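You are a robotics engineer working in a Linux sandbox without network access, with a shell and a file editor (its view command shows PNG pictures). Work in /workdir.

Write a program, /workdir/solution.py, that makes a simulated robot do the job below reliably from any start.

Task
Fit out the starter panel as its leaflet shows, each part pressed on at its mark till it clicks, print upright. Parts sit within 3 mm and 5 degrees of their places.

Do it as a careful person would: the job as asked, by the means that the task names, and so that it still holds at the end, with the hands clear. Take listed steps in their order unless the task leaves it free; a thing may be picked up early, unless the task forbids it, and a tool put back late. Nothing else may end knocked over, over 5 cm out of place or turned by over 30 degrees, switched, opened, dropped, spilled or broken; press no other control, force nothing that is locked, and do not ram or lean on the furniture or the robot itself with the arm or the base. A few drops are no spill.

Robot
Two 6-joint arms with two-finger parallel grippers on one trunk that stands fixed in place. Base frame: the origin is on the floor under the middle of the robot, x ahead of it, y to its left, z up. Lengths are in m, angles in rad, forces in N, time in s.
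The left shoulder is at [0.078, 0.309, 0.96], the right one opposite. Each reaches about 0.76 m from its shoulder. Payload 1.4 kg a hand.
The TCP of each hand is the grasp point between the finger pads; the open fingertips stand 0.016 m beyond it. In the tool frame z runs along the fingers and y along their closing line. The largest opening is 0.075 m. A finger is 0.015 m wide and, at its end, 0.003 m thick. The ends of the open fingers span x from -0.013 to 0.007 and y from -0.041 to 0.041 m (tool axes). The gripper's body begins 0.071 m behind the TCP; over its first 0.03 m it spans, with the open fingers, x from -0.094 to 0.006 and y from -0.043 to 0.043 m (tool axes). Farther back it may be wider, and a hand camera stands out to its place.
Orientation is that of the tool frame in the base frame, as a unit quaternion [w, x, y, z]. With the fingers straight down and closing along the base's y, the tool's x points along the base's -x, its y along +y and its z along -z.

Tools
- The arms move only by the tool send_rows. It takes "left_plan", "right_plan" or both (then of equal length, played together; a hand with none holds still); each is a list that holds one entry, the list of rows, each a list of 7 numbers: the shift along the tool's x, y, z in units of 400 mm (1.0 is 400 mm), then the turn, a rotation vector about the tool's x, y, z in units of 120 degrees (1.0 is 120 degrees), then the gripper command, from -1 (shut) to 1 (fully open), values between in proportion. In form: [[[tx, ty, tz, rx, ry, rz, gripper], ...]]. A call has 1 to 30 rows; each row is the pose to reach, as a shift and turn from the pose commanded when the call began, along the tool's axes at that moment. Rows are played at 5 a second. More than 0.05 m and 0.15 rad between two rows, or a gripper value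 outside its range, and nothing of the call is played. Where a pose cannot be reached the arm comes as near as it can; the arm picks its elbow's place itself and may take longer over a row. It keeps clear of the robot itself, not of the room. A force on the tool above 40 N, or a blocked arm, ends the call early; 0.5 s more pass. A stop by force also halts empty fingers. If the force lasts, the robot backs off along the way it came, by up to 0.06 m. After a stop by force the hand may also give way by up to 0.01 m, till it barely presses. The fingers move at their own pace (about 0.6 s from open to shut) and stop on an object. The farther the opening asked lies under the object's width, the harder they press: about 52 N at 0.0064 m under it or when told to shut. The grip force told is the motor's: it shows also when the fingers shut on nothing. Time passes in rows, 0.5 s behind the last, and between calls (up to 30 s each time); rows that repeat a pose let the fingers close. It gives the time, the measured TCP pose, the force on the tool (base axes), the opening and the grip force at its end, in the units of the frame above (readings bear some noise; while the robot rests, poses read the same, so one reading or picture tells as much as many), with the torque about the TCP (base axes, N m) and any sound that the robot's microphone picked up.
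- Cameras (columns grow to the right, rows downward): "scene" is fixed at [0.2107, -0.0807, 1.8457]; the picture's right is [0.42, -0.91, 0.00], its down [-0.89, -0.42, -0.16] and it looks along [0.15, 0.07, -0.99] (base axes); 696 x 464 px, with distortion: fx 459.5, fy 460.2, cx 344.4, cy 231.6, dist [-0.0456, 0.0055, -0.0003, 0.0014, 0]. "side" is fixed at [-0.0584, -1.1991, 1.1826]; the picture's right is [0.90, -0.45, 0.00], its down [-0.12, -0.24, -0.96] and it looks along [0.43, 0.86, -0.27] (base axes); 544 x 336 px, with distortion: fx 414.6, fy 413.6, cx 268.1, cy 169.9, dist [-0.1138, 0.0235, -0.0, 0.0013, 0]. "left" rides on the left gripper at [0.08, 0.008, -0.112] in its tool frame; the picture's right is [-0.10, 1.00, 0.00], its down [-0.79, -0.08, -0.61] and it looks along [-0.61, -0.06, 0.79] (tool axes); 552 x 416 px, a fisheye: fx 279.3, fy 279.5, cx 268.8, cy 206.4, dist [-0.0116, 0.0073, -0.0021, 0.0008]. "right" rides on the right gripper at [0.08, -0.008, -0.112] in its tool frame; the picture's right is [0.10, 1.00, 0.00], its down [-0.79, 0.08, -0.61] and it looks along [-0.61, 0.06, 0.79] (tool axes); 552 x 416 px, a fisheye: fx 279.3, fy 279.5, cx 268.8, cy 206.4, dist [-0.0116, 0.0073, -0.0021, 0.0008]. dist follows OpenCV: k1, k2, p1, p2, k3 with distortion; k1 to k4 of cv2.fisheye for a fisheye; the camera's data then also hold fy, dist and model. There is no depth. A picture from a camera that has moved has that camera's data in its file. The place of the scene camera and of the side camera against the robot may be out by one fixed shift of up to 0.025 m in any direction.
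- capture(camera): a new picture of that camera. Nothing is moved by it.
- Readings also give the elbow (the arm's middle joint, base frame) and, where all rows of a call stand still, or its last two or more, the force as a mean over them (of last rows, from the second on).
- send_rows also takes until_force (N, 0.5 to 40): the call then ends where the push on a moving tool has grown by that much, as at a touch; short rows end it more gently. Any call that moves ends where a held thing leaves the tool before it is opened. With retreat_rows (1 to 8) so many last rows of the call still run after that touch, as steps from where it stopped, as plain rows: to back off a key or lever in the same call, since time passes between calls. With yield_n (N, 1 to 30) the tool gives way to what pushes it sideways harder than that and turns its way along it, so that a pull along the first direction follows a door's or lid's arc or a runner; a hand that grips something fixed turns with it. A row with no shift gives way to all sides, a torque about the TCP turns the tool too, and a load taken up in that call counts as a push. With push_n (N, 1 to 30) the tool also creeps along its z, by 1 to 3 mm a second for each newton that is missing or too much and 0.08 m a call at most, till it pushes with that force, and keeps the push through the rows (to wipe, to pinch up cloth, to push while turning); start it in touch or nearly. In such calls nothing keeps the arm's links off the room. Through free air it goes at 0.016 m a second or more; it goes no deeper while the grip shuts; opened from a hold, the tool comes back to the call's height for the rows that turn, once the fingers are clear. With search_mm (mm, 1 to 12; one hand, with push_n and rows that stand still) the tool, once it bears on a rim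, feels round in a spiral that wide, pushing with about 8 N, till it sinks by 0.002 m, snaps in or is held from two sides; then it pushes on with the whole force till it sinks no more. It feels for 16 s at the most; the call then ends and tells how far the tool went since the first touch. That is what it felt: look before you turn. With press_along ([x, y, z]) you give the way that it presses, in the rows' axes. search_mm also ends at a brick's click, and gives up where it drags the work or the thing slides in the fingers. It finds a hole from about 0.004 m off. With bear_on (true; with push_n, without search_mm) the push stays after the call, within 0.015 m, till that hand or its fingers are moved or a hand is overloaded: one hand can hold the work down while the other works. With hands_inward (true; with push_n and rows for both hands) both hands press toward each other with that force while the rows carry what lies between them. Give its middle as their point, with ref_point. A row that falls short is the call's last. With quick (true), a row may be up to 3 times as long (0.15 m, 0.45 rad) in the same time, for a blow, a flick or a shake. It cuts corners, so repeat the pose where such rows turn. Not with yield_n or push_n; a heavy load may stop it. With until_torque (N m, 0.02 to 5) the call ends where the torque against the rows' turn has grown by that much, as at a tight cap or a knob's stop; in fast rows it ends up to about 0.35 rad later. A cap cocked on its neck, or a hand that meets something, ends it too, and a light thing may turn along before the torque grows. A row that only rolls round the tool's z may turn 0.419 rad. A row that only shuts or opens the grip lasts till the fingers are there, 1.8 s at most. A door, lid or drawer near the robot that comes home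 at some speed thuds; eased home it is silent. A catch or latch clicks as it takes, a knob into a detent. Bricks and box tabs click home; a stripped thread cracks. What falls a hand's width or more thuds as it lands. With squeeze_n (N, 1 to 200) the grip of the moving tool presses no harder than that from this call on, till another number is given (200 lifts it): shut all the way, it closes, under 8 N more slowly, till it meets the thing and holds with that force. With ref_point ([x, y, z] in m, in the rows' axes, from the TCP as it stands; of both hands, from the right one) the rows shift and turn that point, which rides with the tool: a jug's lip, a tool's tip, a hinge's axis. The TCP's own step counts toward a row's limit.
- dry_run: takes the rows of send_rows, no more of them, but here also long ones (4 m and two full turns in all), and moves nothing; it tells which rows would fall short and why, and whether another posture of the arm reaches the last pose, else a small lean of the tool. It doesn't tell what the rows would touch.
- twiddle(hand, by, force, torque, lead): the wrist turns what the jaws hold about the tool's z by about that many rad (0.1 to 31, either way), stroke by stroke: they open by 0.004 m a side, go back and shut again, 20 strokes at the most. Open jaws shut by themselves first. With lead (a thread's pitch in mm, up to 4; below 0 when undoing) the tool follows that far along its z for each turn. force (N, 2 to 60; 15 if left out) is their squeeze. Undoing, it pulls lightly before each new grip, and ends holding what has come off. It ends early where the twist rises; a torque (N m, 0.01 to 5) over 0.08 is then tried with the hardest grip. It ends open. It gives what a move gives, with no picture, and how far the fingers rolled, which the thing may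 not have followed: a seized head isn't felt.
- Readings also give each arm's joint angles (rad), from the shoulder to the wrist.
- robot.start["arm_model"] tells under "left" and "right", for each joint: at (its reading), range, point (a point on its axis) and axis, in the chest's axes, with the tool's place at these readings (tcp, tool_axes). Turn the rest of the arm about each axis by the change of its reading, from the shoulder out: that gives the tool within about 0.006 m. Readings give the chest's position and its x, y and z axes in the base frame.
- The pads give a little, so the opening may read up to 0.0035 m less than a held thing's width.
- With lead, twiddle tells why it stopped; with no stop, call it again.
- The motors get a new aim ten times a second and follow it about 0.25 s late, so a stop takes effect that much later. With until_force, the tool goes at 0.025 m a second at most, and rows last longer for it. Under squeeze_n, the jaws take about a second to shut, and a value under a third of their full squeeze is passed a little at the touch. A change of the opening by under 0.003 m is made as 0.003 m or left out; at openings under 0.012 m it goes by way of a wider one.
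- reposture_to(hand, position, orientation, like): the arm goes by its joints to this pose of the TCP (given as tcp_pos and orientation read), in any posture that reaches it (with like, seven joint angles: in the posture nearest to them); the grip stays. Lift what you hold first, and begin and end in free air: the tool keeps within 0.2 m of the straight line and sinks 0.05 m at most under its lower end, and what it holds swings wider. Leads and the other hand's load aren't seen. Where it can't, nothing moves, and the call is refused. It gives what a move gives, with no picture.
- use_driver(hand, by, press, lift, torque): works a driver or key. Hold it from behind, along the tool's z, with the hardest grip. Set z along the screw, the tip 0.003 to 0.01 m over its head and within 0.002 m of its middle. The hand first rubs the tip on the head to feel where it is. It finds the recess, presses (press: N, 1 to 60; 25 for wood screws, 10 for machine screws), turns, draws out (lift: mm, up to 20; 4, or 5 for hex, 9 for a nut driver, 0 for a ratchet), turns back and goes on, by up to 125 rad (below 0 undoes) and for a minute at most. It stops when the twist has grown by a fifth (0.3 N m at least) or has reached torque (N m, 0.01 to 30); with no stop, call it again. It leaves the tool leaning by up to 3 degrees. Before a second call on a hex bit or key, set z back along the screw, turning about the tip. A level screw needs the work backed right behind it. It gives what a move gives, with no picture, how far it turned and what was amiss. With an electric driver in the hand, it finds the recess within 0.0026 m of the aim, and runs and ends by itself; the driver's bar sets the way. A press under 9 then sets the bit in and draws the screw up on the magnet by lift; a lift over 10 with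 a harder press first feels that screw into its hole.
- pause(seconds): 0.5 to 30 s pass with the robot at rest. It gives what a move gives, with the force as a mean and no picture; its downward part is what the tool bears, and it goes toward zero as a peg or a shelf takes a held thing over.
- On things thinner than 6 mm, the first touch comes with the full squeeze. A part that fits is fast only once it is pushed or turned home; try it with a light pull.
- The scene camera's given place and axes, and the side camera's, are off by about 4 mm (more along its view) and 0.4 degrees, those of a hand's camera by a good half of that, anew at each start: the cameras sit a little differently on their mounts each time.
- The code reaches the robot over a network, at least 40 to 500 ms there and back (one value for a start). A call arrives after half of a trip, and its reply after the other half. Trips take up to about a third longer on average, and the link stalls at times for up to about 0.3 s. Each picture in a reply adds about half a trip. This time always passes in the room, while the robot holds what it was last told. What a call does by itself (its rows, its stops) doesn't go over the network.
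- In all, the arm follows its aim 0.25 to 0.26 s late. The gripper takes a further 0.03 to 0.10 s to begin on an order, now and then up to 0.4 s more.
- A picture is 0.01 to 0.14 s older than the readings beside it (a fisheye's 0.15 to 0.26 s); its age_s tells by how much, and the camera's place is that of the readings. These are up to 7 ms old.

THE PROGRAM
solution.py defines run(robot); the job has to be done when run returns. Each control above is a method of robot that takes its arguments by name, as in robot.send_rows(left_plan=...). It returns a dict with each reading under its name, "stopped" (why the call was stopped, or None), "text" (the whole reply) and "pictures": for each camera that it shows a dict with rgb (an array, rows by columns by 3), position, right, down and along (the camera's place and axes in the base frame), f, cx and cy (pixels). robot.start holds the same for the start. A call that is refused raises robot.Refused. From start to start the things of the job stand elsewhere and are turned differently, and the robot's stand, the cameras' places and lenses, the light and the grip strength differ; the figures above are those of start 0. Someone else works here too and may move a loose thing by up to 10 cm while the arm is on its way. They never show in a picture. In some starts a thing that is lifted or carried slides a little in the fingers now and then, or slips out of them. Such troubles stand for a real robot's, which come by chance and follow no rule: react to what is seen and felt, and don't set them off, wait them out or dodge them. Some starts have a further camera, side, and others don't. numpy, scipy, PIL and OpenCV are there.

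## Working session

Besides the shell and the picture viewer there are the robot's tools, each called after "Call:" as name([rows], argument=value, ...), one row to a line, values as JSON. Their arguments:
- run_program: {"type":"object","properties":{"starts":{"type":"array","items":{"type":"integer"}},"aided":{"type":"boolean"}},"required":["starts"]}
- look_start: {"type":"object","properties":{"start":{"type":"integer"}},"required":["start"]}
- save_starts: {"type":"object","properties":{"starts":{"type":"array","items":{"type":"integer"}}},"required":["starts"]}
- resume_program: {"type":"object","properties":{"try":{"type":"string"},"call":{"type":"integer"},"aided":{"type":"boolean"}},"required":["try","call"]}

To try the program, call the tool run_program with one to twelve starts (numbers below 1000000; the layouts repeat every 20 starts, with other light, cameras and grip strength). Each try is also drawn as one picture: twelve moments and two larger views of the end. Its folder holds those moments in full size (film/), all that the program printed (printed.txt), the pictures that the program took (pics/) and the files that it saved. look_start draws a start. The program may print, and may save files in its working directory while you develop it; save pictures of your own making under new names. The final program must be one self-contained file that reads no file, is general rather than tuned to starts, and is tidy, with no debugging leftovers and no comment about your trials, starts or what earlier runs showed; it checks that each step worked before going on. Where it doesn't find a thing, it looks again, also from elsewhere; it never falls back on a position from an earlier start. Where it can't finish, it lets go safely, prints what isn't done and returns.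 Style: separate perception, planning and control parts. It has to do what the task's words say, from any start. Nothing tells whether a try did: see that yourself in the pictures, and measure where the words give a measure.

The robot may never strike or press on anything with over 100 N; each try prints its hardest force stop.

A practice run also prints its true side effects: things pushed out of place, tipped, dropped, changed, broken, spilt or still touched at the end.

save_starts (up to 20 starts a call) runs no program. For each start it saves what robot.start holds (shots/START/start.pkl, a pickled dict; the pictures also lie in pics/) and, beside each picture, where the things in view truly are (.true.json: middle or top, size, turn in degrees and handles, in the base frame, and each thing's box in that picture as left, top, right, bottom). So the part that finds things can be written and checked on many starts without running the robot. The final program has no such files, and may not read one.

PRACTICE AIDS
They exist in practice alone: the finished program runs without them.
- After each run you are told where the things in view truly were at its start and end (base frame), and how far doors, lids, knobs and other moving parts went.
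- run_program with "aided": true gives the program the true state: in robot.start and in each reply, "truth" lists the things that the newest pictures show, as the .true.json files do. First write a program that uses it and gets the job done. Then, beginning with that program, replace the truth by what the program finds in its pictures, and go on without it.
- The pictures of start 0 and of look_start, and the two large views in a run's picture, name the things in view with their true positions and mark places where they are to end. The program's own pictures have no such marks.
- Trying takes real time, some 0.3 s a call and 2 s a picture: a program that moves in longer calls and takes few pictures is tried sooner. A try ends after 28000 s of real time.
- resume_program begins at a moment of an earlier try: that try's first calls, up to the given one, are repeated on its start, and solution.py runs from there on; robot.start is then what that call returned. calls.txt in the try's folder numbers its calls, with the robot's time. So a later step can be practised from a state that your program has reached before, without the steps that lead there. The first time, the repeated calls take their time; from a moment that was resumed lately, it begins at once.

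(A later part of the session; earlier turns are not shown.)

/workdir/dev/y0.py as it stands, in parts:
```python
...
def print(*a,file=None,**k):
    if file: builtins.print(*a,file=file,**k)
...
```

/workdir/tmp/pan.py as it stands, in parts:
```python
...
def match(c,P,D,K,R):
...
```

Call:
run_program(starts=[400,402,404,405,407,409,411,413,414,416,417,419])

```text
start 400: the program ran to its end; ended at 2070 s after 1318 calls; force stops 0; side effects: none; picture: runs/031_start400/film.png
truly, at the start (base frame, m): wide breaker middle [0.648, 0.147, 0.752], turned 0.0 degrees; narrow breaker middle [0.558, 0.275, 0.766], turned -90.0 degrees; narrow breaker middle [0.438, 0.275, 0.766], turned -90.0 degrees; blue timer middle [0.558, 0.218, 0.764], turned -90.0 degrees; relay socket middle [0.417, 0.317, 0.744], turned 99.0 degrees; end stop middle [0.441, -0.429, 0.732], turned -90.0 degrees; rail contactor middle [0.438, 0.135, 0.768], turned -90.0 degrees; overload relay middle [0.573, -0.23, 0.765], turned -90.0 degrees; grey terminal middle [0.325, -0.218, 0.735], turned 109.0 degrees; grey terminal middle [0.492, -0.205, 0.735], turned 113.0 degrees; grey terminal middle [0.414, -0.208, 0.735], turned 19.0 degrees; blue terminal middle [0.355, -0.363, 0.735], turned 0.0 degrees; green terminal middle [0.347, -0.292, 0.735], turned 0.0 degrees; end stop middle [0.398, -0.315, 0.745], turned -90.0 degrees; orange relay middle [0.611, -0.31, 0.739], turned -18.0 degrees; black contact block middle [0.523, -0.463, 0.736], turned -7.0 degrees
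truly, at the end (base frame, m): wide breaker middle [0.565, 0.009, 0.774], turned -90.0 degrees; narrow breaker middle [0.566, -0.045, 0.774], turned -90.0 degrees; narrow breaker middle [0.567, -0.027, 0.774], turned -90.0 degrees; blue timer middle [0.566, -0.066, 0.772], turned -90.0 degrees; relay socket middle [0.565, -0.091, 0.752], turned 90.0 degrees; end stop middle [0.422, -0.123, 0.754], turned 89.0 degrees; rail contactor middle [0.422, 0.013, 0.776], turned -90.0 degrees; overload relay middle [0.422, -0.033, 0.774], turned -90.0 degrees; grey terminal middle [0.421, -0.087, 0.758], turned -90.0 degrees; grey terminal middle [0.421, -0.063, 0.758], turned -90.0 degrees; grey terminal middle [0.422, -0.075, 0.758], turned -90.0 degrees; blue terminal middle [0.422, -0.1, 0.758], turned -90.0 degrees; green terminal middle [0.422, -0.112, 0.758], turned 90.0 degrees; end stop middle [0.565, -0.109, 0.753], turned -90.0 degrees; orange relay middle [0.566, -0.091, 0.781], turned -90.0 degrees; black contact block middle [0.422, 0.013, 0.827], turned 90.0 degrees
Fitting the grey terminal: the right arm fell short: out of reach.
Fitting the grey terminal: the right arm fell short: out of reach.
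Fitting the grey terminal: the grey terminal didn't click.
The panel is fitted out.

start 402: the program ran to its end; ended at 1285 s after 877 calls; force stops 0; side effects: none; picture: runs/031_start402/film.png
truly, at the start (base frame, m): wide breaker middle [0.552, 0.113, 0.752], turned 0.0 degrees; narrow breaker middle [0.458, 0.275, 0.766], turned -90.0 degrees; narrow breaker middle [0.338, 0.275, 0.766], turned -90.0 degrees; blue timer middle [0.458, 0.218, 0.764], turned -90.0 degrees; relay socket middle [0.338, 0.212, 0.744], turned -90.0 degrees; end stop middle [0.243, -0.357, 0.734], turned 106.0 degrees; rail contactor middle [0.338, 0.135, 0.768], turned -90.0 degrees; overload relay middle [0.473, -0.23, 0.765], turned -90.0 degrees; grey terminal middle [0.383, -0.215, 0.75], turned -90.0 degrees; grey terminal middle [0.383, -0.315, 0.75], turned -90.0 degrees; grey terminal middle [0.298, -0.215, 0.75], turned -90.0 degrees; blue terminal middle [0.383, -0.365, 0.75], turned -90.0 degrees; green terminal middle [0.26, -0.267, 0.735], turned -65.0 degrees; end stop middle [0.222, -0.158, 0.734], turned 176.0 degrees; orange relay middle [0.469, -0.422, 0.739], turned -93.0 degrees; black contact block middle [0.392, -0.455, 0.736], turned -77.0 degrees
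truly, at the end (base frame, m): wide breaker middle [0.465, 0.008, 0.774], turned -90.0 degrees; narrow breaker middle [0.466, -0.046, 0.774], turned -90.0 degrees; narrow breaker middle [0.465, -0.028, 0.774], turned -90.0 degrees; blue timer middle [0.465, -0.066, 0.772], turned -90.0 degrees; relay socket middle [0.465, -0.092, 0.752], turned -90.0 degrees; end stop middle [0.465, -0.111, 0.753], turned -91.0 degrees; rail contactor middle [0.322, 0.012, 0.776], turned -90.0 degrees; overload relay middle [0.321, -0.035, 0.773], turned -90.0 degrees; grey terminal middle [0.321, -0.088, 0.758], turned -89.0 degrees; grey terminal middle [0.322, -0.075, 0.758], turned -90.0 degrees; grey terminal middle [0.321, -0.063, 0.758], turned -90.0 degrees; blue terminal middle [0.321, -0.101, 0.758], turned -90.0 degrees; green terminal middle [0.321, -0.114, 0.758], turned -90.0 degrees; end stop middle [0.321, -0.126, 0.753], turned -90.0 degrees; orange relay middle [0.465, -0.091, 0.781], turned 90.0 degrees; black contact block middle [0.322, 0.012, 0.827], turned 90.0 degrees
The panel is fitted out.

start 404: the program ran to its end; ended at 1715 s after 1165 calls; force stops 0; side effects: none; picture: runs/031_start404/film.png
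truly, at the start (base frame, m): wide breaker middle [0.458, 0.19, 0.766], turned -90.0 degrees; narrow breaker middle [0.458, 0.325, 0.766], turned -90.0 degrees; narrow breaker middle [0.338, 0.325, 0.766], turned -90.0 degrees; blue timer middle [0.436, 0.4, 0.736], turned 90.0 degrees; relay socket middle [0.323, 0.408, 0.733], turned -83.0 degrees; end stop middle [0.253, -0.22, 0.734], turned -81.0 degrees; rail contactor middle [0.338, 0.185, 0.768], turned -90.0 degrees; overload relay middle [0.473, -0.18, 0.765], turned -90.0 degrees; grey terminal middle [0.383, -0.165, 0.75], turned -90.0 degrees; grey terminal middle [0.383, -0.265, 0.75], turned -90.0 degrees; grey terminal middle [0.231, -0.172, 0.735], turned 147.0 degrees; blue terminal middle [0.286, -0.375, 0.734], turned -90.0 degrees; green terminal middle [0.319, -0.159, 0.735], turned -66.0 degrees; end stop middle [0.243, -0.269, 0.734], turned -117.0 degrees; orange relay middle [0.485, -0.407, 0.73], turned -62.0 degrees; black contact block middle [0.473, -0.258, 0.745], turned -90.0 degrees
truly, at the end (base frame, m): wide breaker middle [0.466, 0.058, 0.774], turned -90.0 degrees; narrow breaker middle [0.466, 0.023, 0.774], turned -90.0 degrees; narrow breaker middle [0.466, 0.005, 0.774], turned -90.0 degrees; blue timer middle [0.466, -0.016, 0.772], turned -90.0 degrees; relay socket middle [0.465, -0.041, 0.752], turned 90.0 degrees; end stop middle [0.466, -0.061, 0.754], turned -90.0 degrees; rail contactor middle [0.322, 0.062, 0.776], turned -91.0 degrees; overload relay middle [0.322, 0.017, 0.773], turned -90.0 degrees; grey terminal middle [0.321, -0.012, 0.758], turned -90.0 degrees; grey terminal middle [0.321, -0.024, 0.758], turned -90.0 degrees; grey terminal middle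 [0.322, -0.037, 0.758], turned 90.0 degrees; blue terminal middle [0.322, -0.049, 0.759], turned 90.0 degrees; green terminal middle [0.322, -0.063, 0.758], turned -90.0 degrees; end stop middle [0.321, -0.075, 0.753], turned -91.0 degrees; orange relay middle [0.466, -0.041, 0.782], turned -91.0 degrees; black contact block middle [0.322, 0.062, 0.827], turned 90.0 degrees
Fitting the contact block: the contact block didn't click.
The panel is fitted out.

start 405: the program ran to its end; ended at 2157 s after 1314 calls; force stops 2, the hardest at 40 N; side effects: none; picture: runs/031_start405/film.png
truly, at the start (base frame, m): wide breaker middle [0.608, 0.35, 0.752], turned 0.0 degrees; narrow breaker middle [0.508, 0.375, 0.766], turned -90.0 degrees; narrow breaker middle [0.388, 0.375, 0.766], turned -90.0 degrees; blue timer middle [0.432, 0.453, 0.736], turned 66.0 degrees; relay socket middle [0.388, 0.312, 0.744], turned -90.0 degrees; end stop middle [0.348, -0.165, 0.745], turned -90.0 degrees; rail contactor middle [0.388, 0.235, 0.768], turned -90.0 degrees; overload relay middle [0.563, -0.152, 0.751], turned -4.0 degrees; grey terminal middle [0.296, -0.103, 0.735], turned 32.0 degrees; grey terminal middle [0.407, -0.083, 0.735], turned 57.0 degrees; grey terminal middle [0.272, -0.166, 0.735], turned -165.0 degrees; blue terminal middle [0.367, -0.329, 0.733], turned -90.0 degrees; green terminal middle [0.292, -0.282, 0.735], turned -87.0 degrees; end stop middle [0.432, -0.213, 0.734], turned -101.0 degrees; orange relay middle [0.564, -0.28, 0.739], turned -179.0 degrees; black contact block middle [0.466, -0.334, 0.742], turned 162.0 degrees
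truly, at the end (base frame, m): wide breaker middle [0.515, 0.108, 0.774], turned -90.0 degrees; narrow breaker middle [0.515, 0.055, 0.774], turned -90.0 degrees; narrow breaker middle [0.516, 0.072, 0.774], turned -90.0 degrees; blue timer middle [0.515, 0.034, 0.772], turned -89.0 degrees; relay socket middle [0.515, 0.008, 0.752], turned 90.0 degrees; end stop middle [0.515, -0.011, 0.753], turned -90.0 degrees; rail contactor middle [0.371, 0.112, 0.776], turned -90.0 degrees; overload relay middle [0.371, 0.066, 0.773], turned -90.0 degrees; grey terminal middle [0.371, 0.038, 0.758], turned 90.0 degrees; grey terminal middle [0.372, 0.011, 0.759], turned 91.0 degrees; grey terminal middle [0.371, 0.026, 0.758], turned -90.0 degrees; blue terminal middle [0.371, -0.001, 0.758], turned -90.0 degrees; green terminal middle [0.372, -0.013, 0.758], turned 90.0 degrees; end stop middle [0.371, -0.024, 0.754], turned 90.0 degrees; orange relay middle [0.515, 0.008, 0.781], turned -90.0 degrees; black contact block middle [0.371, 0.112, 0.827], turned -90.0 degrees
Fitting the wide breaker: the left arm fell short: stopped in row 9 (left hand): the held thing left the tool; the commanded pose is now the measured one.
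Fitting the wide breaker: the fingers didn't shut on the wide breaker as they should.
Fitting the timer: something is in the way of the left hand.
Fitting the relay socket: the right arm fell short: stopped in row 7 (right hand): the held thing left the tool; the commanded pose is now the measured one.
Fitting the grey terminal: the grey terminal isn't where it was.
Fitting the blue terminal: the right arm fell short: stopped in row 4 (right hand): the force on the tool passed its limit at 40 N (the readings are from after the stop); the commanded pose is now the measured one.
Fitting the blue terminal: a fitted part has come off.
Fitting the green terminal: the right arm fell short: stopped in row 4 (right hand): the force on the tool passed its limit at 40 N (the readings are from after the stop); the commanded pose is now the measured one.
The panel is fitted out.

start 407: the program ran to its end; ended at 1869 s after 1088 calls; force stops 0; side effects: none; picture: runs/031_start407/film.png
truly, at the start (base frame, m): wide breaker middle [0.557, 0.389, 0.752], turned 0.0 degrees; narrow breaker middle [0.458, 0.425, 0.766], turned -90.0 degrees; narrow breaker middle [0.338, 0.425, 0.766], turned -90.0 degrees; blue timer middle [0.414, 0.5, 0.736], turned 90.0 degrees; relay socket middle [0.338, 0.362, 0.744], turned -90.0 degrees; end stop middle [0.285, -0.047, 0.734], turned 174.0 degrees; rail contactor middle [0.338, 0.285, 0.768], turned -90.0 degrees; overload relay middle [0.505, -0.084, 0.751], turned -43.0 degrees; grey terminal middle [0.235, 0.134, 0.735], turned -7.0 degrees; grey terminal middle [0.265, -0.227, 0.735], turned 15.0 degrees; grey terminal middle [0.236, -0.061, 0.735], turned 26.0 degrees; blue terminal middle [0.341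, -0.288, 0.732], turned -90.0 degrees; green terminal middle [0.401, -0.063, 0.735], turned -120.0 degrees; end stop middle [0.219, 0.06, 0.734], turned -174.0 degrees; orange relay middle [0.418, -0.295, 0.73], turned -44.0 degrees; black contact block middle [0.473, -0.158, 0.745], turned -90.0 degrees
truly, at the end (base frame, m): wide breaker middle [0.465, 0.158, 0.774], turned -90.0 degrees; narrow breaker middle [0.465, 0.105, 0.774], turned -90.0 degrees; narrow breaker middle [0.465, 0.123, 0.774], turned -90.0 degrees; blue timer middle [0.465, 0.084, 0.772], turned -90.0 degrees; relay socket middle [0.465, 0.058, 0.752], turned 90.0 degrees; end stop middle [0.465, 0.04, 0.753], turned 90.0 degrees; rail contactor middle [0.322, 0.161, 0.777], turned -90.0 degrees; overload relay middle [0.321, 0.116, 0.773], turned -90.0 degrees; grey terminal middle [0.321, 0.075, 0.758], turned 90.0 degrees; grey terminal middle [0.321, 0.063, 0.758], turned 89.0 degrees; grey terminal middle [0.321, 0.087, 0.758], turned 89.0 degrees; blue terminal middle [0.321, 0.05, 0.758], turned 90.0 degrees; green terminal middle [0.321, 0.038, 0.758], turned 91.0 degrees; end stop middle [0.321, 0.026, 0.753], turned 90.0 degrees; orange relay middle [0.466, 0.058, 0.781], turned 90.0 degrees; black contact block middle [0.322, 0.161, 0.827], turned 90.0 degrees
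Fitting the grey terminal: the left arm fell short: out of reach.
Fitting the grey terminal: the left arm fell short: out of reach.
The panel is fitted out.

start 409: the program ran to its end; ended at 1845 s after 1126 calls; force stops 0; side effects: none; picture: runs/031_start409/film.png
truly, at the start (base frame, m): wide breaker middle [0.522, 0.168, 0.755], turned 18.0 degrees; narrow breaker middle [0.458, 0.325, 0.766], turned -90.0 degrees; narrow breaker middle [0.338, 0.325, 0.766], turned -90.0 degrees; blue timer middle [0.5, 0.391, 0.737], turned 90.0 degrees; relay socket middle [0.283, 0.402, 0.733], turned 161.0 degrees; end stop middle [0.227, -0.018, 0.734], turned 30.0 degrees; rail contactor middle [0.338, 0.185, 0.768], turned -90.0 degrees; overload relay middle [0.473, -0.397, 0.748], turned -90.0 degrees; grey terminal middle [0.383, -0.165, 0.75], turned -90.0 degrees; grey terminal middle [0.31, -0.38, 0.733], turned -90.0 degrees; grey terminal middle [0.244, -0.146, 0.735], turned -57.0 degrees; blue terminal middle [0.235, -0.274, 0.735], turned -23.0 degrees; green terminal middle [0.319, -0.146, 0.735], turned -66.0 degrees; end stop middle [0.247, -0.195, 0.734], turned -66.0 degrees; orange relay middle [0.493, -0.229, 0.739], turned -109.0 degrees; black contact block middle [0.394, -0.38, 0.743], turned 66.0 degrees
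truly, at the end (base frame, m): wide breaker middle [0.465, 0.057, 0.774], turned -90.0 degrees; narrow breaker middle [0.465, 0.022, 0.774], turned -90.0 degrees; narrow breaker middle [0.466, 0.004, 0.774], turned -90.0 degrees; blue timer middle [0.466, -0.016, 0.772], turned -90.0 degrees; relay socket middle [0.465, -0.041, 0.752], turned 90.0 degrees; end stop middle [0.322, -0.076, 0.754], turned -91.0 degrees; rail contactor middle [0.321, 0.062, 0.776], turned -90.0 degrees; overload relay middle [0.321, 0.017, 0.773], turned -90.0 degrees; grey terminal middle [0.321, -0.012, 0.758], turned -90.0 degrees; grey terminal middle [0.321, -0.038, 0.758], turned 90.0 degrees; grey terminal middle [0.322, -0.024, 0.758], turned 90.0 degrees; blue terminal middle [0.321, -0.051, 0.758], turned 90.0 degrees; green terminal middle [0.321, -0.063, 0.758], turned 90.0 degrees; end stop middle [0.465, -0.061, 0.753], turned -90.0 degrees; orange relay middle [0.465, -0.041, 0.781], turned -90.0 degrees; black contact block middle [0.322, 0.062, 0.827], turned -90.0 degrees
The panel is fitted out.

start 411: the program ran to its end; ended at 1870 s after 1073 calls; force stops 1, the hardest at 40 N; side effects: none; picture: runs/031_start411/film.png
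truly, at the start (base frame, m): wide breaker middle [0.516, 0.193, 0.755], turned -9.0 degrees; narrow breaker middle [0.458, 0.325, 0.766], turned -90.0 degrees; narrow breaker middle [0.338, 0.325, 0.766], turned -90.0 degrees; blue timer middle [0.46, 0.381, 0.738], turned 90.0 degrees; relay socket middle [0.338, 0.262, 0.744], turned -90.0 degrees; end stop middle [0.256, -0.345, 0.734], turned -174.0 degrees; rail contactor middle [0.338, 0.185, 0.768], turned -90.0 degrees; overload relay middle [0.473, -0.18, 0.765], turned -90.0 degrees; grey terminal middle [0.271, -0.158, 0.735], turned -178.0 degrees; grey terminal middle [0.335, -0.378, 0.733], turned -90.0 degrees; grey terminal middle [0.323, -0.134, 0.735], turned -53.0 degrees; blue terminal middle [0.242, -0.25, 0.735], turned -16.0 degrees; green terminal middle [0.383, -0.215, 0.75], turned -90.0 degrees; end stop middle [0.298, -0.265, 0.745], turned -90.0 degrees; orange relay middle [0.505, -0.408, 0.73], turned -165.0 degrees; black contact block middle [0.502, -0.25, 0.745], turned 129.0 degrees
truly, at the end (base frame, m): wide breaker middle [0.465, 0.058, 0.774], turned -90.0 degrees; narrow breaker middle [0.466, 0.022, 0.774], turned -90.0 degrees; narrow breaker middle [0.466, 0.004, 0.774], turned -91.0 degrees; blue timer middle [0.466, -0.016, 0.772], turned -90.0 degrees; relay socket middle [0.465, -0.042, 0.752], turned 90.0 degrees; end stop middle [0.322, -0.076, 0.754], turned -90.0 degrees; rail contactor middle [0.322, 0.062, 0.776], turned -90.0 degrees; overload relay middle [0.322, 0.016, 0.773], turned -90.0 degrees; grey terminal middle [0.321, -0.013, 0.758], turned 90.0 degrees; grey terminal middle [0.322, -0.025, 0.758], turned 89.0 degrees; grey terminal middle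 [0.322, -0.037, 0.758], turned 90.0 degrees; blue terminal middle [0.322, -0.05, 0.758], turned -90.0 degrees; green terminal middle [0.321, -0.062, 0.758], turned -90.0 degrees; end stop middle [0.466, -0.062, 0.753], turned -91.0 degrees; orange relay middle [0.465, -0.041, 0.781], turned -90.0 degrees; black contact block middle [0.322, 0.062, 0.827], turned -90.0 degrees
Fitting the wide breaker: the left arm fell short: stopped in row 6 (left hand): the held thing left the tool; the commanded pose is now the measured one.
Fitting the wide breaker: the left arm fell short: stopped in row 4 (left hand): the force on the tool passed its limit at 40 N (the readings are from after the stop); the commanded pose is now the measured one.
Fitting the narrow breaker: something is in the way of the left hand.
Fitting the narrow breaker: the left arm fell short: stopped in row 7 (left hand): the held thing left the tool; the commanded pose is now the measured one.
Fitting the contact block: the contact block didn't click.
The panel is fitted out.

start 413: the program ran to its end; ended at 1886 s after 1166 calls; force stops 0; side effects: none; picture: runs/031_start413/film.png
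truly, at the start (base frame, m): wide breaker middle [0.604, 0.205, 0.751], turned 0.0 degrees; narrow breaker middle [0.508, 0.275, 0.766], turned -90.0 degrees; narrow breaker middle [0.388, 0.275, 0.766], turned -90.0 degrees; blue timer middle [0.507, 0.351, 0.736], turned 88.0 degrees; relay socket middle [0.324, 0.337, 0.739], turned 84.0 degrees; end stop middle [0.283, -0.128, 0.734], turned -41.0 degrees; rail contactor middle [0.388, 0.135, 0.768], turned -90.0 degrees; overload relay middle [0.523, -0.23, 0.765], turned -90.0 degrees; grey terminal middle [0.289, -0.214, 0.735], turned 24.0 degrees; grey terminal middle [0.418, -0.201, 0.735], turned 154.0 degrees; grey terminal middle [0.348, -0.215, 0.75], turned -90.0 degrees; blue terminal middle [0.283, -0.386, 0.735], turned -167.0 degrees; green terminal middle [0.425, -0.435, 0.732], turned -90.0 degrees; end stop middle [0.29, -0.313, 0.734], turned -132.0 degrees; orange relay middle [0.527, -0.44, 0.73], turned -140.0 degrees; black contact block middle [0.569, -0.317, 0.745], turned -135.0 degrees
truly, at the end (base frame, m): wide breaker middle [0.515, 0.008, 0.774], turned -90.0 degrees; narrow breaker middle [0.515, -0.046, 0.774], turned -90.0 degrees; narrow breaker middle [0.515, -0.028, 0.774], turned -90.0 degrees; blue timer middle [0.515, -0.066, 0.772], turned -90.0 degrees; relay socket middle [0.515, -0.092, 0.752], turned 90.0 degrees; end stop middle [0.371, -0.124, 0.754], turned 90.0 degrees; rail contactor middle [0.372, 0.012, 0.777], turned -90.0 degrees; overload relay middle [0.372, -0.035, 0.774], turned -90.0 degrees; grey terminal middle [0.371, -0.075, 0.758], turned 91.0 degrees; grey terminal middle [0.371, -0.088, 0.758], turned -90.0 degrees; grey terminal middle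 [0.371, -0.063, 0.758], turned 90.0 degrees; blue terminal middle [0.371, -0.1, 0.758], turned 90.0 degrees; green terminal middle [0.371, -0.113, 0.758], turned 90.0 degrees; end stop middle [0.515, -0.11, 0.753], turned 90.0 degrees; orange relay middle [0.515, -0.091, 0.781], turned 90.0 degrees; black contact block middle [0.373, 0.012, 0.827], turned -90.0 degrees
Fitting the narrow breaker: the contactor near the narrow breaker isn't where it was.
The panel is fitted out.

start 414: the program ran to its end; ended at 1632 s after 938 calls; force stops 0; side effects: none; picture: runs/031_start414/film.png
truly, at the start (base frame, m): wide breaker middle [0.555, 0.225, 0.752], turned 0.0 degrees; narrow breaker middle [0.458, 0.375, 0.766], turned -90.0 degrees; narrow breaker middle [0.338, 0.375, 0.766], turned -90.0 degrees; blue timer middle [0.458, 0.318, 0.764], turned -90.0 degrees; relay socket middle [0.338, 0.312, 0.744], turned -90.0 degrees; end stop middle [0.253, -0.156, 0.734], turned -135.0 degrees; rail contactor middle [0.338, 0.235, 0.768], turned -90.0 degrees; overload relay middle [0.473, -0.13, 0.765], turned -90.0 degrees; grey terminal middle [0.367, -0.101, 0.735], turned -76.0 degrees; grey terminal middle [0.358, -0.315, 0.735], turned -91.0 degrees; grey terminal middle [0.245, -0.099, 0.735], turned -117.0 degrees; blue terminal middle [0.383, -0.265, 0.75], turned -90.0 degrees; green terminal middle [0.383, -0.165, 0.75], turned -90.0 degrees; end stop middle [0.246, -0.25, 0.734], turned -69.0 degrees; orange relay middle [0.487, -0.355, 0.73], turned 148.0 degrees; black contact block middle [0.391, -0.372, 0.736], turned 170.0 degrees
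truly, at the end (base frame, m): wide breaker middle [0.465, 0.107, 0.774], turned -90.0 degrees; narrow breaker middle [0.465, 0.053, 0.774], turned -90.0 degrees; narrow breaker middle [0.466, 0.072, 0.774], turned -89.0 degrees; blue timer middle [0.465, 0.033, 0.772], turned -90.0 degrees; relay socket middle [0.465, 0.008, 0.752], turned 90.0 degrees; end stop middle [0.321, -0.024, 0.754], turned 90.0 degrees; rail contactor middle [0.322, 0.112, 0.776], turned -90.0 degrees; overload relay middle [0.321, 0.065, 0.773], turned -90.0 degrees; grey terminal middle [0.321, 0.012, 0.758], turned 90.0 degrees; grey terminal middle [0.321, 0.037, 0.758], turned -90.0 degrees; grey terminal middle [0.321, 0.024, 0.758], turned 89.0 degrees; blue terminal middle [0.321, -0.001, 0.758], turned 89.0 degrees; green terminal middle [0.321, -0.013, 0.758], turned -90.0 degrees; end stop middle [0.465, -0.01, 0.754], turned 90.0 degrees; orange relay middle [0.465, 0.008, 0.781], turned -90.0 degrees; black contact block middle [0.322, 0.112, 0.827], turned -90.0 degrees
The panel is fitted out.

start 416: the program ran to its end; ended at 2105 s after 1310 calls; force stops 0; side effects: none; picture: runs/031_start416/film.png
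truly, at the start (base frame, m): wide breaker middle [0.638, 0.187, 0.754], turned 0.0 degrees; narrow breaker middle [0.558, 0.325, 0.766], turned -90.0 degrees; narrow breaker middle [0.438, 0.325, 0.766], turned -90.0 degrees; blue timer middle [0.504, 0.383, 0.738], turned 90.0 degrees; relay socket middle [0.41, 0.404, 0.733], turned -78.0 degrees; end stop middle [0.398, -0.215, 0.745], turned -90.0 degrees; rail contactor middle [0.438, 0.185, 0.768], turned -90.0 degrees; overload relay middle [0.61, -0.229, 0.751], turned 9.0 degrees; grey terminal middle [0.398, -0.379, 0.733], turned -90.0 degrees; grey terminal middle [0.349, -0.307, 0.735], turned -39.0 degrees; grey terminal middle [0.341, -0.149, 0.735], turned 65.0 degrees; blue terminal middle [0.346, -0.234, 0.735], turned -173.0 degrees; green terminal middle [0.334, -0.098, 0.735], turned 4.0 degrees; end stop middle [0.48, -0.143, 0.734], turned 62.0 degrees; orange relay middle [0.604, -0.31, 0.739], turned 58.0 degrees; black contact block middle [0.523, -0.412, 0.736], turned -90.0 degrees
truly, at the end (base frame, m): wide breaker middle [0.565, 0.058, 0.774], turned -90.0 degrees; narrow breaker middle [0.565, 0.022, 0.774], turned -90.0 degrees; narrow breaker middle [0.565, 0.003, 0.774], turned -90.0 degrees; blue timer middle [0.565, -0.017, 0.772], turned -90.0 degrees; relay socket middle [0.565, -0.042, 0.752], turned -90.0 degrees; end stop middle [0.565, -0.06, 0.753], turned -90.0 degrees; rail contactor middle [0.421, 0.062, 0.776], turned -90.0 degrees; overload relay middle [0.421, 0.016, 0.773], turned -90.0 degrees; grey terminal middle [0.421, -0.037, 0.758], turned 90.0 degrees; grey terminal middle [0.421, -0.024, 0.758], turned 90.0 degrees; grey terminal middle [0.421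, -0.012, 0.758], turned 90.0 degrees; blue terminal middle [0.421, -0.05, 0.758], turned -90.0 degrees; green terminal middle [0.421, -0.063, 0.758], turned -90.0 degrees; end stop middle [0.421, -0.075, 0.753], turned 90.0 degrees; orange relay middle [0.565, -0.041, 0.781], turned -90.0 degrees; black contact block middle [0.421, 0.062, 0.827], turned 90.0 degrees
Fitting the wide breaker: the wide breaker doesn't show in the hand as it was taken.
Fitting the blue terminal: the blue terminal isn't where it was.
The panel is fitted out.

start 417: the program ran to its end; ended at 1877 s after 1185 calls; force stops 1, the hardest at 40 N; side effects: none; picture: runs/031_start417/film.png
truly, at the start (base frame, m): wide breaker middle [0.557, 0.226, 0.752], turned 0.0 degrees; narrow breaker middle [0.458, 0.375, 0.766], turned -90.0 degrees; narrow breaker middle [0.338, 0.375, 0.766], turned -90.0 degrees; blue timer middle [0.471, 0.45, 0.736], turned 90.0 degrees; relay socket middle [0.338, 0.312, 0.744], turned -90.0 degrees; end stop middle [0.223, -0.005, 0.734], turned -17.0 degrees; rail contactor middle [0.338, 0.235, 0.768], turned -90.0 degrees; overload relay middle [0.473, -0.13, 0.765], turned -90.0 degrees; grey terminal middle [0.383, -0.115, 0.75], turned -90.0 degrees; grey terminal middle [0.383, -0.215, 0.75], turned -90.0 degrees; grey terminal middle [0.228, 0.099, 0.735], turned 118.0 degrees; blue terminal middle [0.233, -0.101, 0.735], turned -95.0 degrees; green terminal middle [0.242, -0.21, 0.735], turned 116.0 degrees; end stop middle [0.261, -0.288, 0.734], turned 0.0 degrees; orange relay middle [0.423, -0.352, 0.73], turned 72.0 degrees; black contact block middle [0.51, -0.204, 0.745], turned 170.0 degrees
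truly, at the end (base frame, m): wide breaker middle [0.465, 0.108, 0.774], turned -90.0 degrees; narrow breaker middle [0.466, 0.072, 0.774], turned -90.0 degrees; narrow breaker middle [0.465, 0.054, 0.774], turned -90.0 degrees; blue timer middle [0.465, 0.034, 0.772], turned -90.0 degrees; relay socket middle [0.465, 0.008, 0.752], turned 90.0 degrees; end stop middle [0.321, -0.024, 0.753], turned 90.0 degrees; rail contactor middle [0.322, 0.111, 0.776], turned -90.0 degrees; overload relay middle [0.321, 0.065, 0.773], turned -90.0 degrees; grey terminal middle [0.321, 0.037, 0.758], turned 89.0 degrees; grey terminal middle [0.321, 0.025, 0.758], turned 90.0 degrees; grey terminal middle [0.321, 0.012, 0.758], turned 89.0 degrees; blue terminal middle [0.321, 0.0, 0.758], turned 89.0 degrees; green terminal middle [0.321, -0.013, 0.758], turned 90.0 degrees; end stop middle [0.465, -0.01, 0.753], turned 90.0 degrees; orange relay middle [0.465, 0.008, 0.781], turned 89.0 degrees; black contact block middle [0.322, 0.111, 0.827], turned 90.0 degrees
Fitting the blue terminal: the left arm fell short: stopped in row 3 (left hand): the force on the tool passed its limit at 40 N (the readings are from after the stop); the commanded pose is now the measured one.
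The panel is fitted out.

start 419: the program ran to its end; ended at 1756 s after 1078 calls; force stops 0; side effects: none; picture: runs/031_start419/film.png
truly, at the start (base frame, m): wide breaker middle [0.525, 0.135, 0.755], turned 0.0 degrees; narrow breaker middle [0.458, 0.275, 0.766], turned -90.0 degrees; narrow breaker middle [0.338, 0.275, 0.766], turned -90.0 degrees; blue timer middle [0.438, 0.364, 0.735], turned 90.0 degrees; relay socket middle [0.338, 0.212, 0.744], turned -90.0 degrees; end stop middle [0.407, -0.19, 0.734], turned -53.0 degrees; rail contactor middle [0.338, 0.135, 0.768], turned -90.0 degrees; overload relay middle [0.49, -0.243, 0.751], turned 135.0 degrees; grey terminal middle [0.336, -0.183, 0.735], turned 65.0 degrees; grey terminal middle [0.263, -0.186, 0.735], turned 59.0 degrees; grey terminal middle [0.298, -0.215, 0.75], turned -90.0 degrees; blue terminal middle [0.239, -0.291, 0.735], turned -177.0 degrees; green terminal middle [0.353, -0.434, 0.732], turned -90.0 degrees; end stop middle [0.276, -0.344, 0.734], turned 12.0 degrees; orange relay middle [0.418, -0.433, 0.735], turned -90.0 degrees; black contact block middle [0.501, -0.326, 0.745], turned 59.0 degrees
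truly, at the end (base frame, m): wide breaker middle [0.465, 0.008, 0.774], turned -90.0 degrees; narrow breaker middle [0.466, -0.045, 0.774], turned -90.0 degrees; narrow breaker middle [0.465, -0.028, 0.774], turned -90.0 degrees; blue timer middle [0.465, -0.066, 0.772], turned -90.0 degrees; relay socket middle [0.465, -0.091, 0.752], turned -90.0 degrees; end stop middle [0.322, -0.124, 0.754], turned -90.0 degrees; rail contactor middle [0.322, 0.012, 0.776], turned -90.0 degrees; overload relay middle [0.322, -0.034, 0.773], turned -90.0 degrees; grey terminal middle [0.322, -0.087, 0.758], turned 89.0 degrees; grey terminal middle [0.321, -0.075, 0.758], turned 90.0 degrees; grey terminal middle [0.322, -0.063, 0.758], turned -90.0 degrees; blue terminal middle [0.322, -0.099, 0.758], turned 89.0 degrees; green terminal middle [0.321, -0.112, 0.758], turned -90.0 degrees; end stop middle [0.465, -0.11, 0.753], turned -91.0 degrees; orange relay middle [0.465, -0.091, 0.781], turned -90.0 degrees; black contact block middle [0.322, 0.012, 0.827], turned 90.0 degrees
Fitting the timer: something is in the way of the left hand.
Fitting the duct cover: the duct cover isn't where it was.
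The panel is fitted out.
```

```bash
cd /workdir; ls runs/031_start400 runs/031_start400/film; python -c "
from PIL import Image
print(Image.open('runs/031_start400/film.png').size)"
```

```text
runs/031_start400:
calls.txt
film
film.png
pics
printed.txt
solution.py

runs/031_start400/film:
00_0s.png
01_53s.png
02_110s.png
03_191s.png
04_299s.png
05_463s.png
06_752s.png
07_933s.png
08_1149s.png
09_1422s.png
10_1751s.png
11_2070s.png
(1280, 1000)
```

View /workdir/runs/031_start405/film.png

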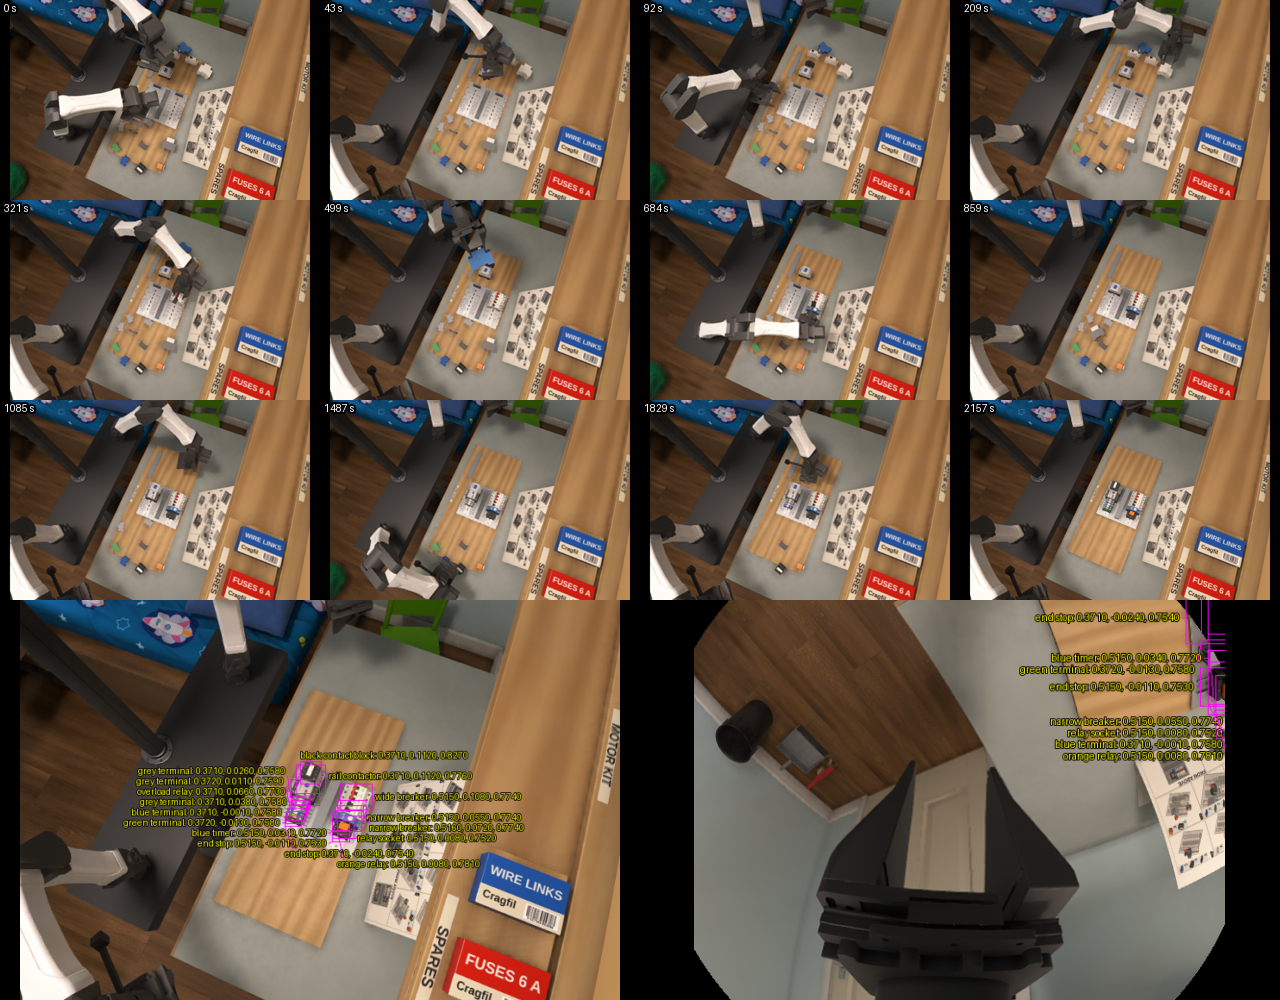

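```bash
cd /workdir && cat > tmp/z2.py <<'E'
import glob,sys,cv2,numpy as np,re,os
ims=[]
for d in sorted(glob.glob('/workdir/runs/%s_*'%sys.argv[1])):
    fs=sorted(glob.glob(d+'/pics/*.png'),key=lambda f:int(re.match(r'\d+',os.path.basename(f)).group()))
    im=cv2.imread(fs[-1])[0:330,56:496].copy(); cv2.putText(im,d[-3:]+' '+os.path.basename(fs[-1]),(5,20),0,.6,(0,255,255),2); ims.append(im)
while len(ims)%4: ims.append(ims[0]*0)
cv2.imwrite('/workdir/tmp/a.png',np.vstack([np.hstack(ims[i:i+4]) for i in range(0,len(ims),4)]))
E
python tmp/z2.py 031; head -5 runs/031_start405/calls.txt; grep -c snap runs/031*/calls.txt; grep -i "thud\|pop\|heard" runs/031_start405/calls.txt | head
```

```text
1 0.8 s reposture_to
2 3.5 s send_rows
3 4.4 s reposture_to
4 7.7 s send_rows
5 7.9 s capture
runs/031_start400/calls.txt:0
runs/031_start402/calls.txt:0
runs/031_start404/calls.txt:0
runs/031_start405/calls.txt:0
runs/031_start407/calls.txt:0
runs/031_start409/calls.txt:0
runs/031_start411/calls.txt:0
runs/031_start413/calls.txt:0
runs/031_start414/calls.txt:0
runs/031_start416/calls.txt:0
runs/031_start417/calls.txt:0
runs/031_start419/calls.txt:0
```

View /workdir/tmp/a.png

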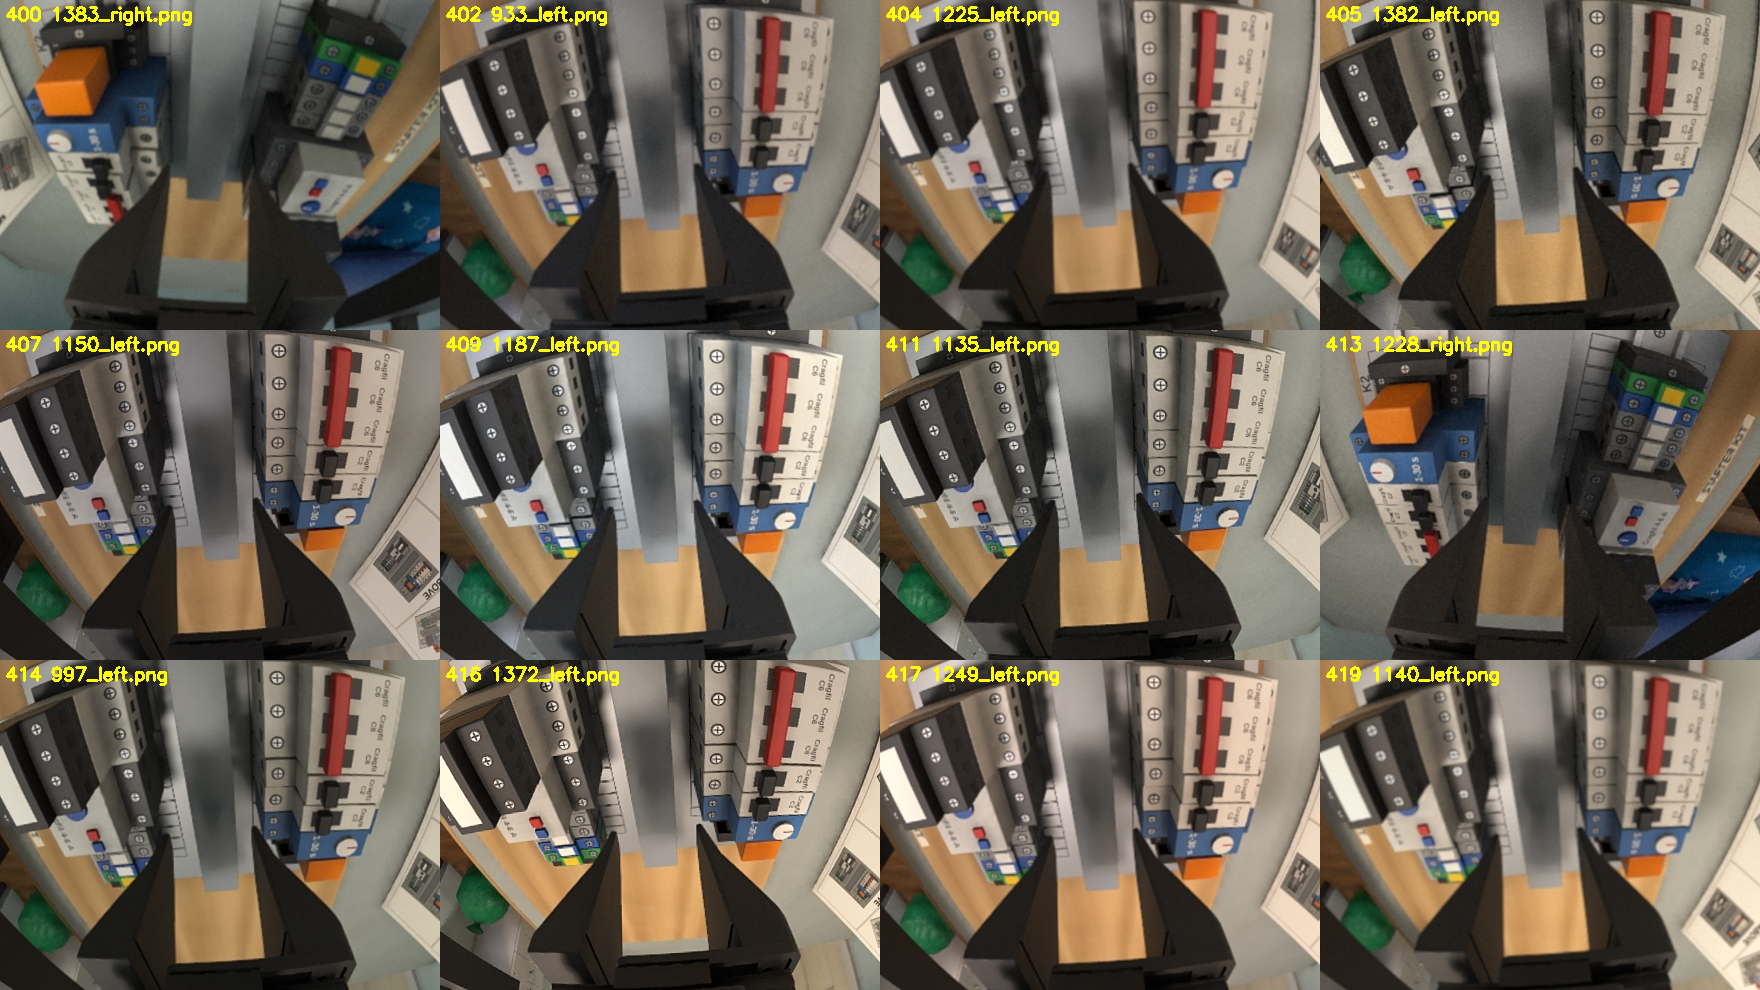

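```bash
cd /workdir && cat src/g_scene.py; sed -n 1,220p src/e_vision.py | grep -n "def \|^class " ; ls runs/031_start402/pics | tail -4; cat runs/031_start402/pics/933_left.json
```

```text
# =============================================================================
# Perception: what is known to be where
# =============================================================================

WHOLE_TABLE = np.array([(-0.53, -0.27), (0.53, 0.29)])
UNSURVEYED = Body(Shape([box("unknown", 1100, 560, (-17, 85))], spacing=1), pose())
LEAFLET_ROOM = Body(Shape([box("unknown", 700, (0, 250), (-30, 310))], spacing=1), pose(about(X, -30), (0, 0.13, 0)))


class Scene:
    """The parts and the leaflet, as the pictures so far show them."""

    KNOCK = np.diag([6 * MM] * 3 + [0.012] * 3) ** 2

    def __init__(self):
        self.parts, self.leaflet, self.landmarks = [], None, [PANEL, BOARD]

    @property
    def loose(self):
        return [part for part in self.parts if not part.step]

    @property
    def fitted(self):
        return [part for part in self.parts if part.step]

    @property
    def missing(self):
        """One kind for each part whose place isn't known."""
        wanted = collections.Counter(step.kind for step in STEPS)
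        return list((wanted - collections.Counter(part.kind for part in self.parts)).elements())

    @property
    def open_steps(self):
        return [step for step in STEPS if not self.fitted_for(step)]

    def fitted_for(self, step):
        return next((part for part in self.parts if part.step is step), None)

    def obstacles(self, *without):
        """Fitted parts count as being right on their seats, which is truer than any picture shows them."""
        return [PANEL, self.leaflet or LEAFLET_ROOM] + [
            Body(part.shape, part.step.seat) if part.step else part for part in self.parts if part not in without]

    def backdrop(self, *without):
        return [PANEL, BOARD, TABLE] + [part for part in self.parts if part not in without]

    def register(self, view, doubt):
        """Correct a view's pose by the landmarks in it; gives the fit, and whether it holds."""
        others = [body for body in self.backdrop() if body not in self.landmarks]
        for covariance, least in ((doubt, 0.42), (doubt + self.KNOCK, 0.52)):
            fit = Fit([view], self.landmarks, others, view.T, covariance)
            view.match = fit.match
            if fit.match > least:
                view.T = inverse(fit.G) @ view.T
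                break
        view.cast = colour_cast(view, self.backdrop())
        return fit, fit.match > least

    def confirm(self, views, part, doubt=1.0):
        """Whether views show a part about where it is thought to be; if so, its pose is brought up to date.
        Its paint counts for little, since the hand may shade it."""
        trial, farther = copy.copy(part), copy.copy(part)
        merit = verify(views, trial, self.backdrop(part), doubt, 0.15)
        if merit < 0.62 and not part.step:
            other = verify(views, farther, self.backdrop(part), 3 * doubt, 0.15) - 0.06
            merit, trial = (other, farther) if other > merit else (merit, trial)
        note("      confirm", part.kind.name, "%.2f" % merit, "moved %.1f %.1f" % tuple(np.array(apart(part.T @ shift(part.shape.middle), trial.T @ shift(part.shape.middle))) * (1000, 1)))
        if merit > 0.4:
            part.T = trial.T
            orient(best_views(views, part, 6), part, nearby(part, self.backdrop()))
        return merit > 0.4

    def shown(self, view, part):
        """The share of a part that lies in a view and isn't behind other things."""
        rays = unit(0.7 * part.corners + 0.3 * part.middle - view.eye)
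        return (view.sees(part.corners) & (cast([part] + self.backdrop(part), view.eye, rays, True)[2] == 0)).mean()

    def plain_in(self, view, part):
        """Whether a view is near enough to a part, and free enough of other things, to tell if it is there."""
        return vantage(view, part.middle) > 4 and self.shown(view, part) > 0.8

    def strays(self, view, point):
        """The loose parts near a point that a view ought to show and doesn't."""
        return [part for part in self.loose if part.distance(point) < 0.18 and self.plain_in(view, part)
                and verify([view], copy.copy(part), self.backdrop(part), 1.0, 0.15) < 0.27]

    def track_load(self, view, tool, part):
        """Fit a held part, which may have slid between the pads, most likely downwards, or even have swung round or
        be askew; tells whether it shows there."""
        others, pad = nearby(part, self.backdrop()), tool @ shift(PAD)
        ways = np.pad([np.cross(LINE_OF_SIGHT, Y), LINE_OF_SIGHT, tool[2, :3] * (1, 0, 1), Y], ((0, 0), (0, 3))).T * MM

        def attempt(handicap, slides, turns, turned=np.eye(3)):
            body = Body(part.shape, pad @ pose(turned) @ inverse(pad) @ part.T)
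            fit = Fit([view], [body], others, pad, (ways * np.square(slides)) @ ways.T + np.diag([0, 0, 0, *turns]) ** 2)
            return fit.match - handicap, fit.match, fit.G @ body.T

        fits = [attempt(0, (1.2, 0.5, 0, 0.6), [0.012] * 3), attempt(0.05, (1.2, 0.5, 6, 0.6), [0.012] * 3),
                attempt(0.2, (8, 4, 6, 0.6), (0.012, 0.25, 0.012))]
        if max(match for _, match, _ in fits) < 0.6:
            turned = [attempt(0.15, (5, 4, 3, 1.5), (0.05, 0.15, 0.05), about(axis, side * angle)) for side in SIDES
                      for axis, angles in ((X, (8, 16)), (Z, (8, 16)), (Y, range(25, 130, 20))) for angle in angles]
            fits += [fit for fit in turned if fit[1] > 0.52]
        _, match, T = max(fits, key=lambda fit: fit[0])
        note("      load", ["%.2f" % f[1] for f in fits], to_twist(inverse(pad) @ T @ inverse(part.T) @ pad) * 1000)
        if match > 0.3:
            part.T = T
        return match > 0.3

    def revise(self, views, area, least=0.58):
        """Forget the loose parts that new views don't bear out, and search an area for the missing ones: first as
        parts are laid out, then as they may have fallen, for which the views have to bear them out that well."""
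        for part in self.loose:
            if sum(self.plain_in(view, part) for view in views) >= 2 and not self.confirm(views, part):
                self.parts.remove(part)
        for search in [(min(least, 0.47), usual_attitudes)] * 2 + [(least, lambda kind: ATTITUDES, (0, 0.008, 0.015, 0.038))]:
            if self.missing:
                self.parts += find_parts(views, self.missing, self.backdrop() + [self.leaflet] * bool(self.leaflet), *area, *search)

    def leave_behind(self, change):
        """The panel has slid on its board, so that all else seems to have moved by this change."""
        self.landmarks = [PANEL]
        for body in self.loose + [self.leaflet] * bool(self.leaflet):
            body.T = change @ body.T
7:class View:
10:    def __init__(self, picture, T):
24:    def eye(self):
27:    def project(self, points):
45:    def rays(self, pixels):
51:    def sees(self, points):
54:    def block(self, corners, margin=2):
62:    def block_hand(self, tool, gap):
69:def lookup(image, pixels):
76:class Outline:
81:    def __init__(self, view, bodies, others):
104:    def measure(self, G, frame, reach):
139:    def peaks(cls, strength, spread):
150:class Fit:
157:    def __init__(self, views, bodies, others, frame, doubt):
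176:    def G(self):
180:    def covariance(self):
183:    def _measure(self, reach):
187:    def _search(self):
209:    def _refine(self, spread):
925_left.json
925_left.png
933_left.json
933_left.png
{"position": [0.3952, 0.0412, 0.9326], "right": [0.9988, -0.0498, -0.0056], "down": [-0.0316, -0.7125, 0.701], "along": [-0.039, -0.7, -0.7131], "f": 279.3, "cx": 268.8, "cy": 206.4, "fy": 279.5, "dist": [-0.0116, 0.0073, -0.0021, 0.0008], "model": "fisheye", "age_s": 0.185}
```

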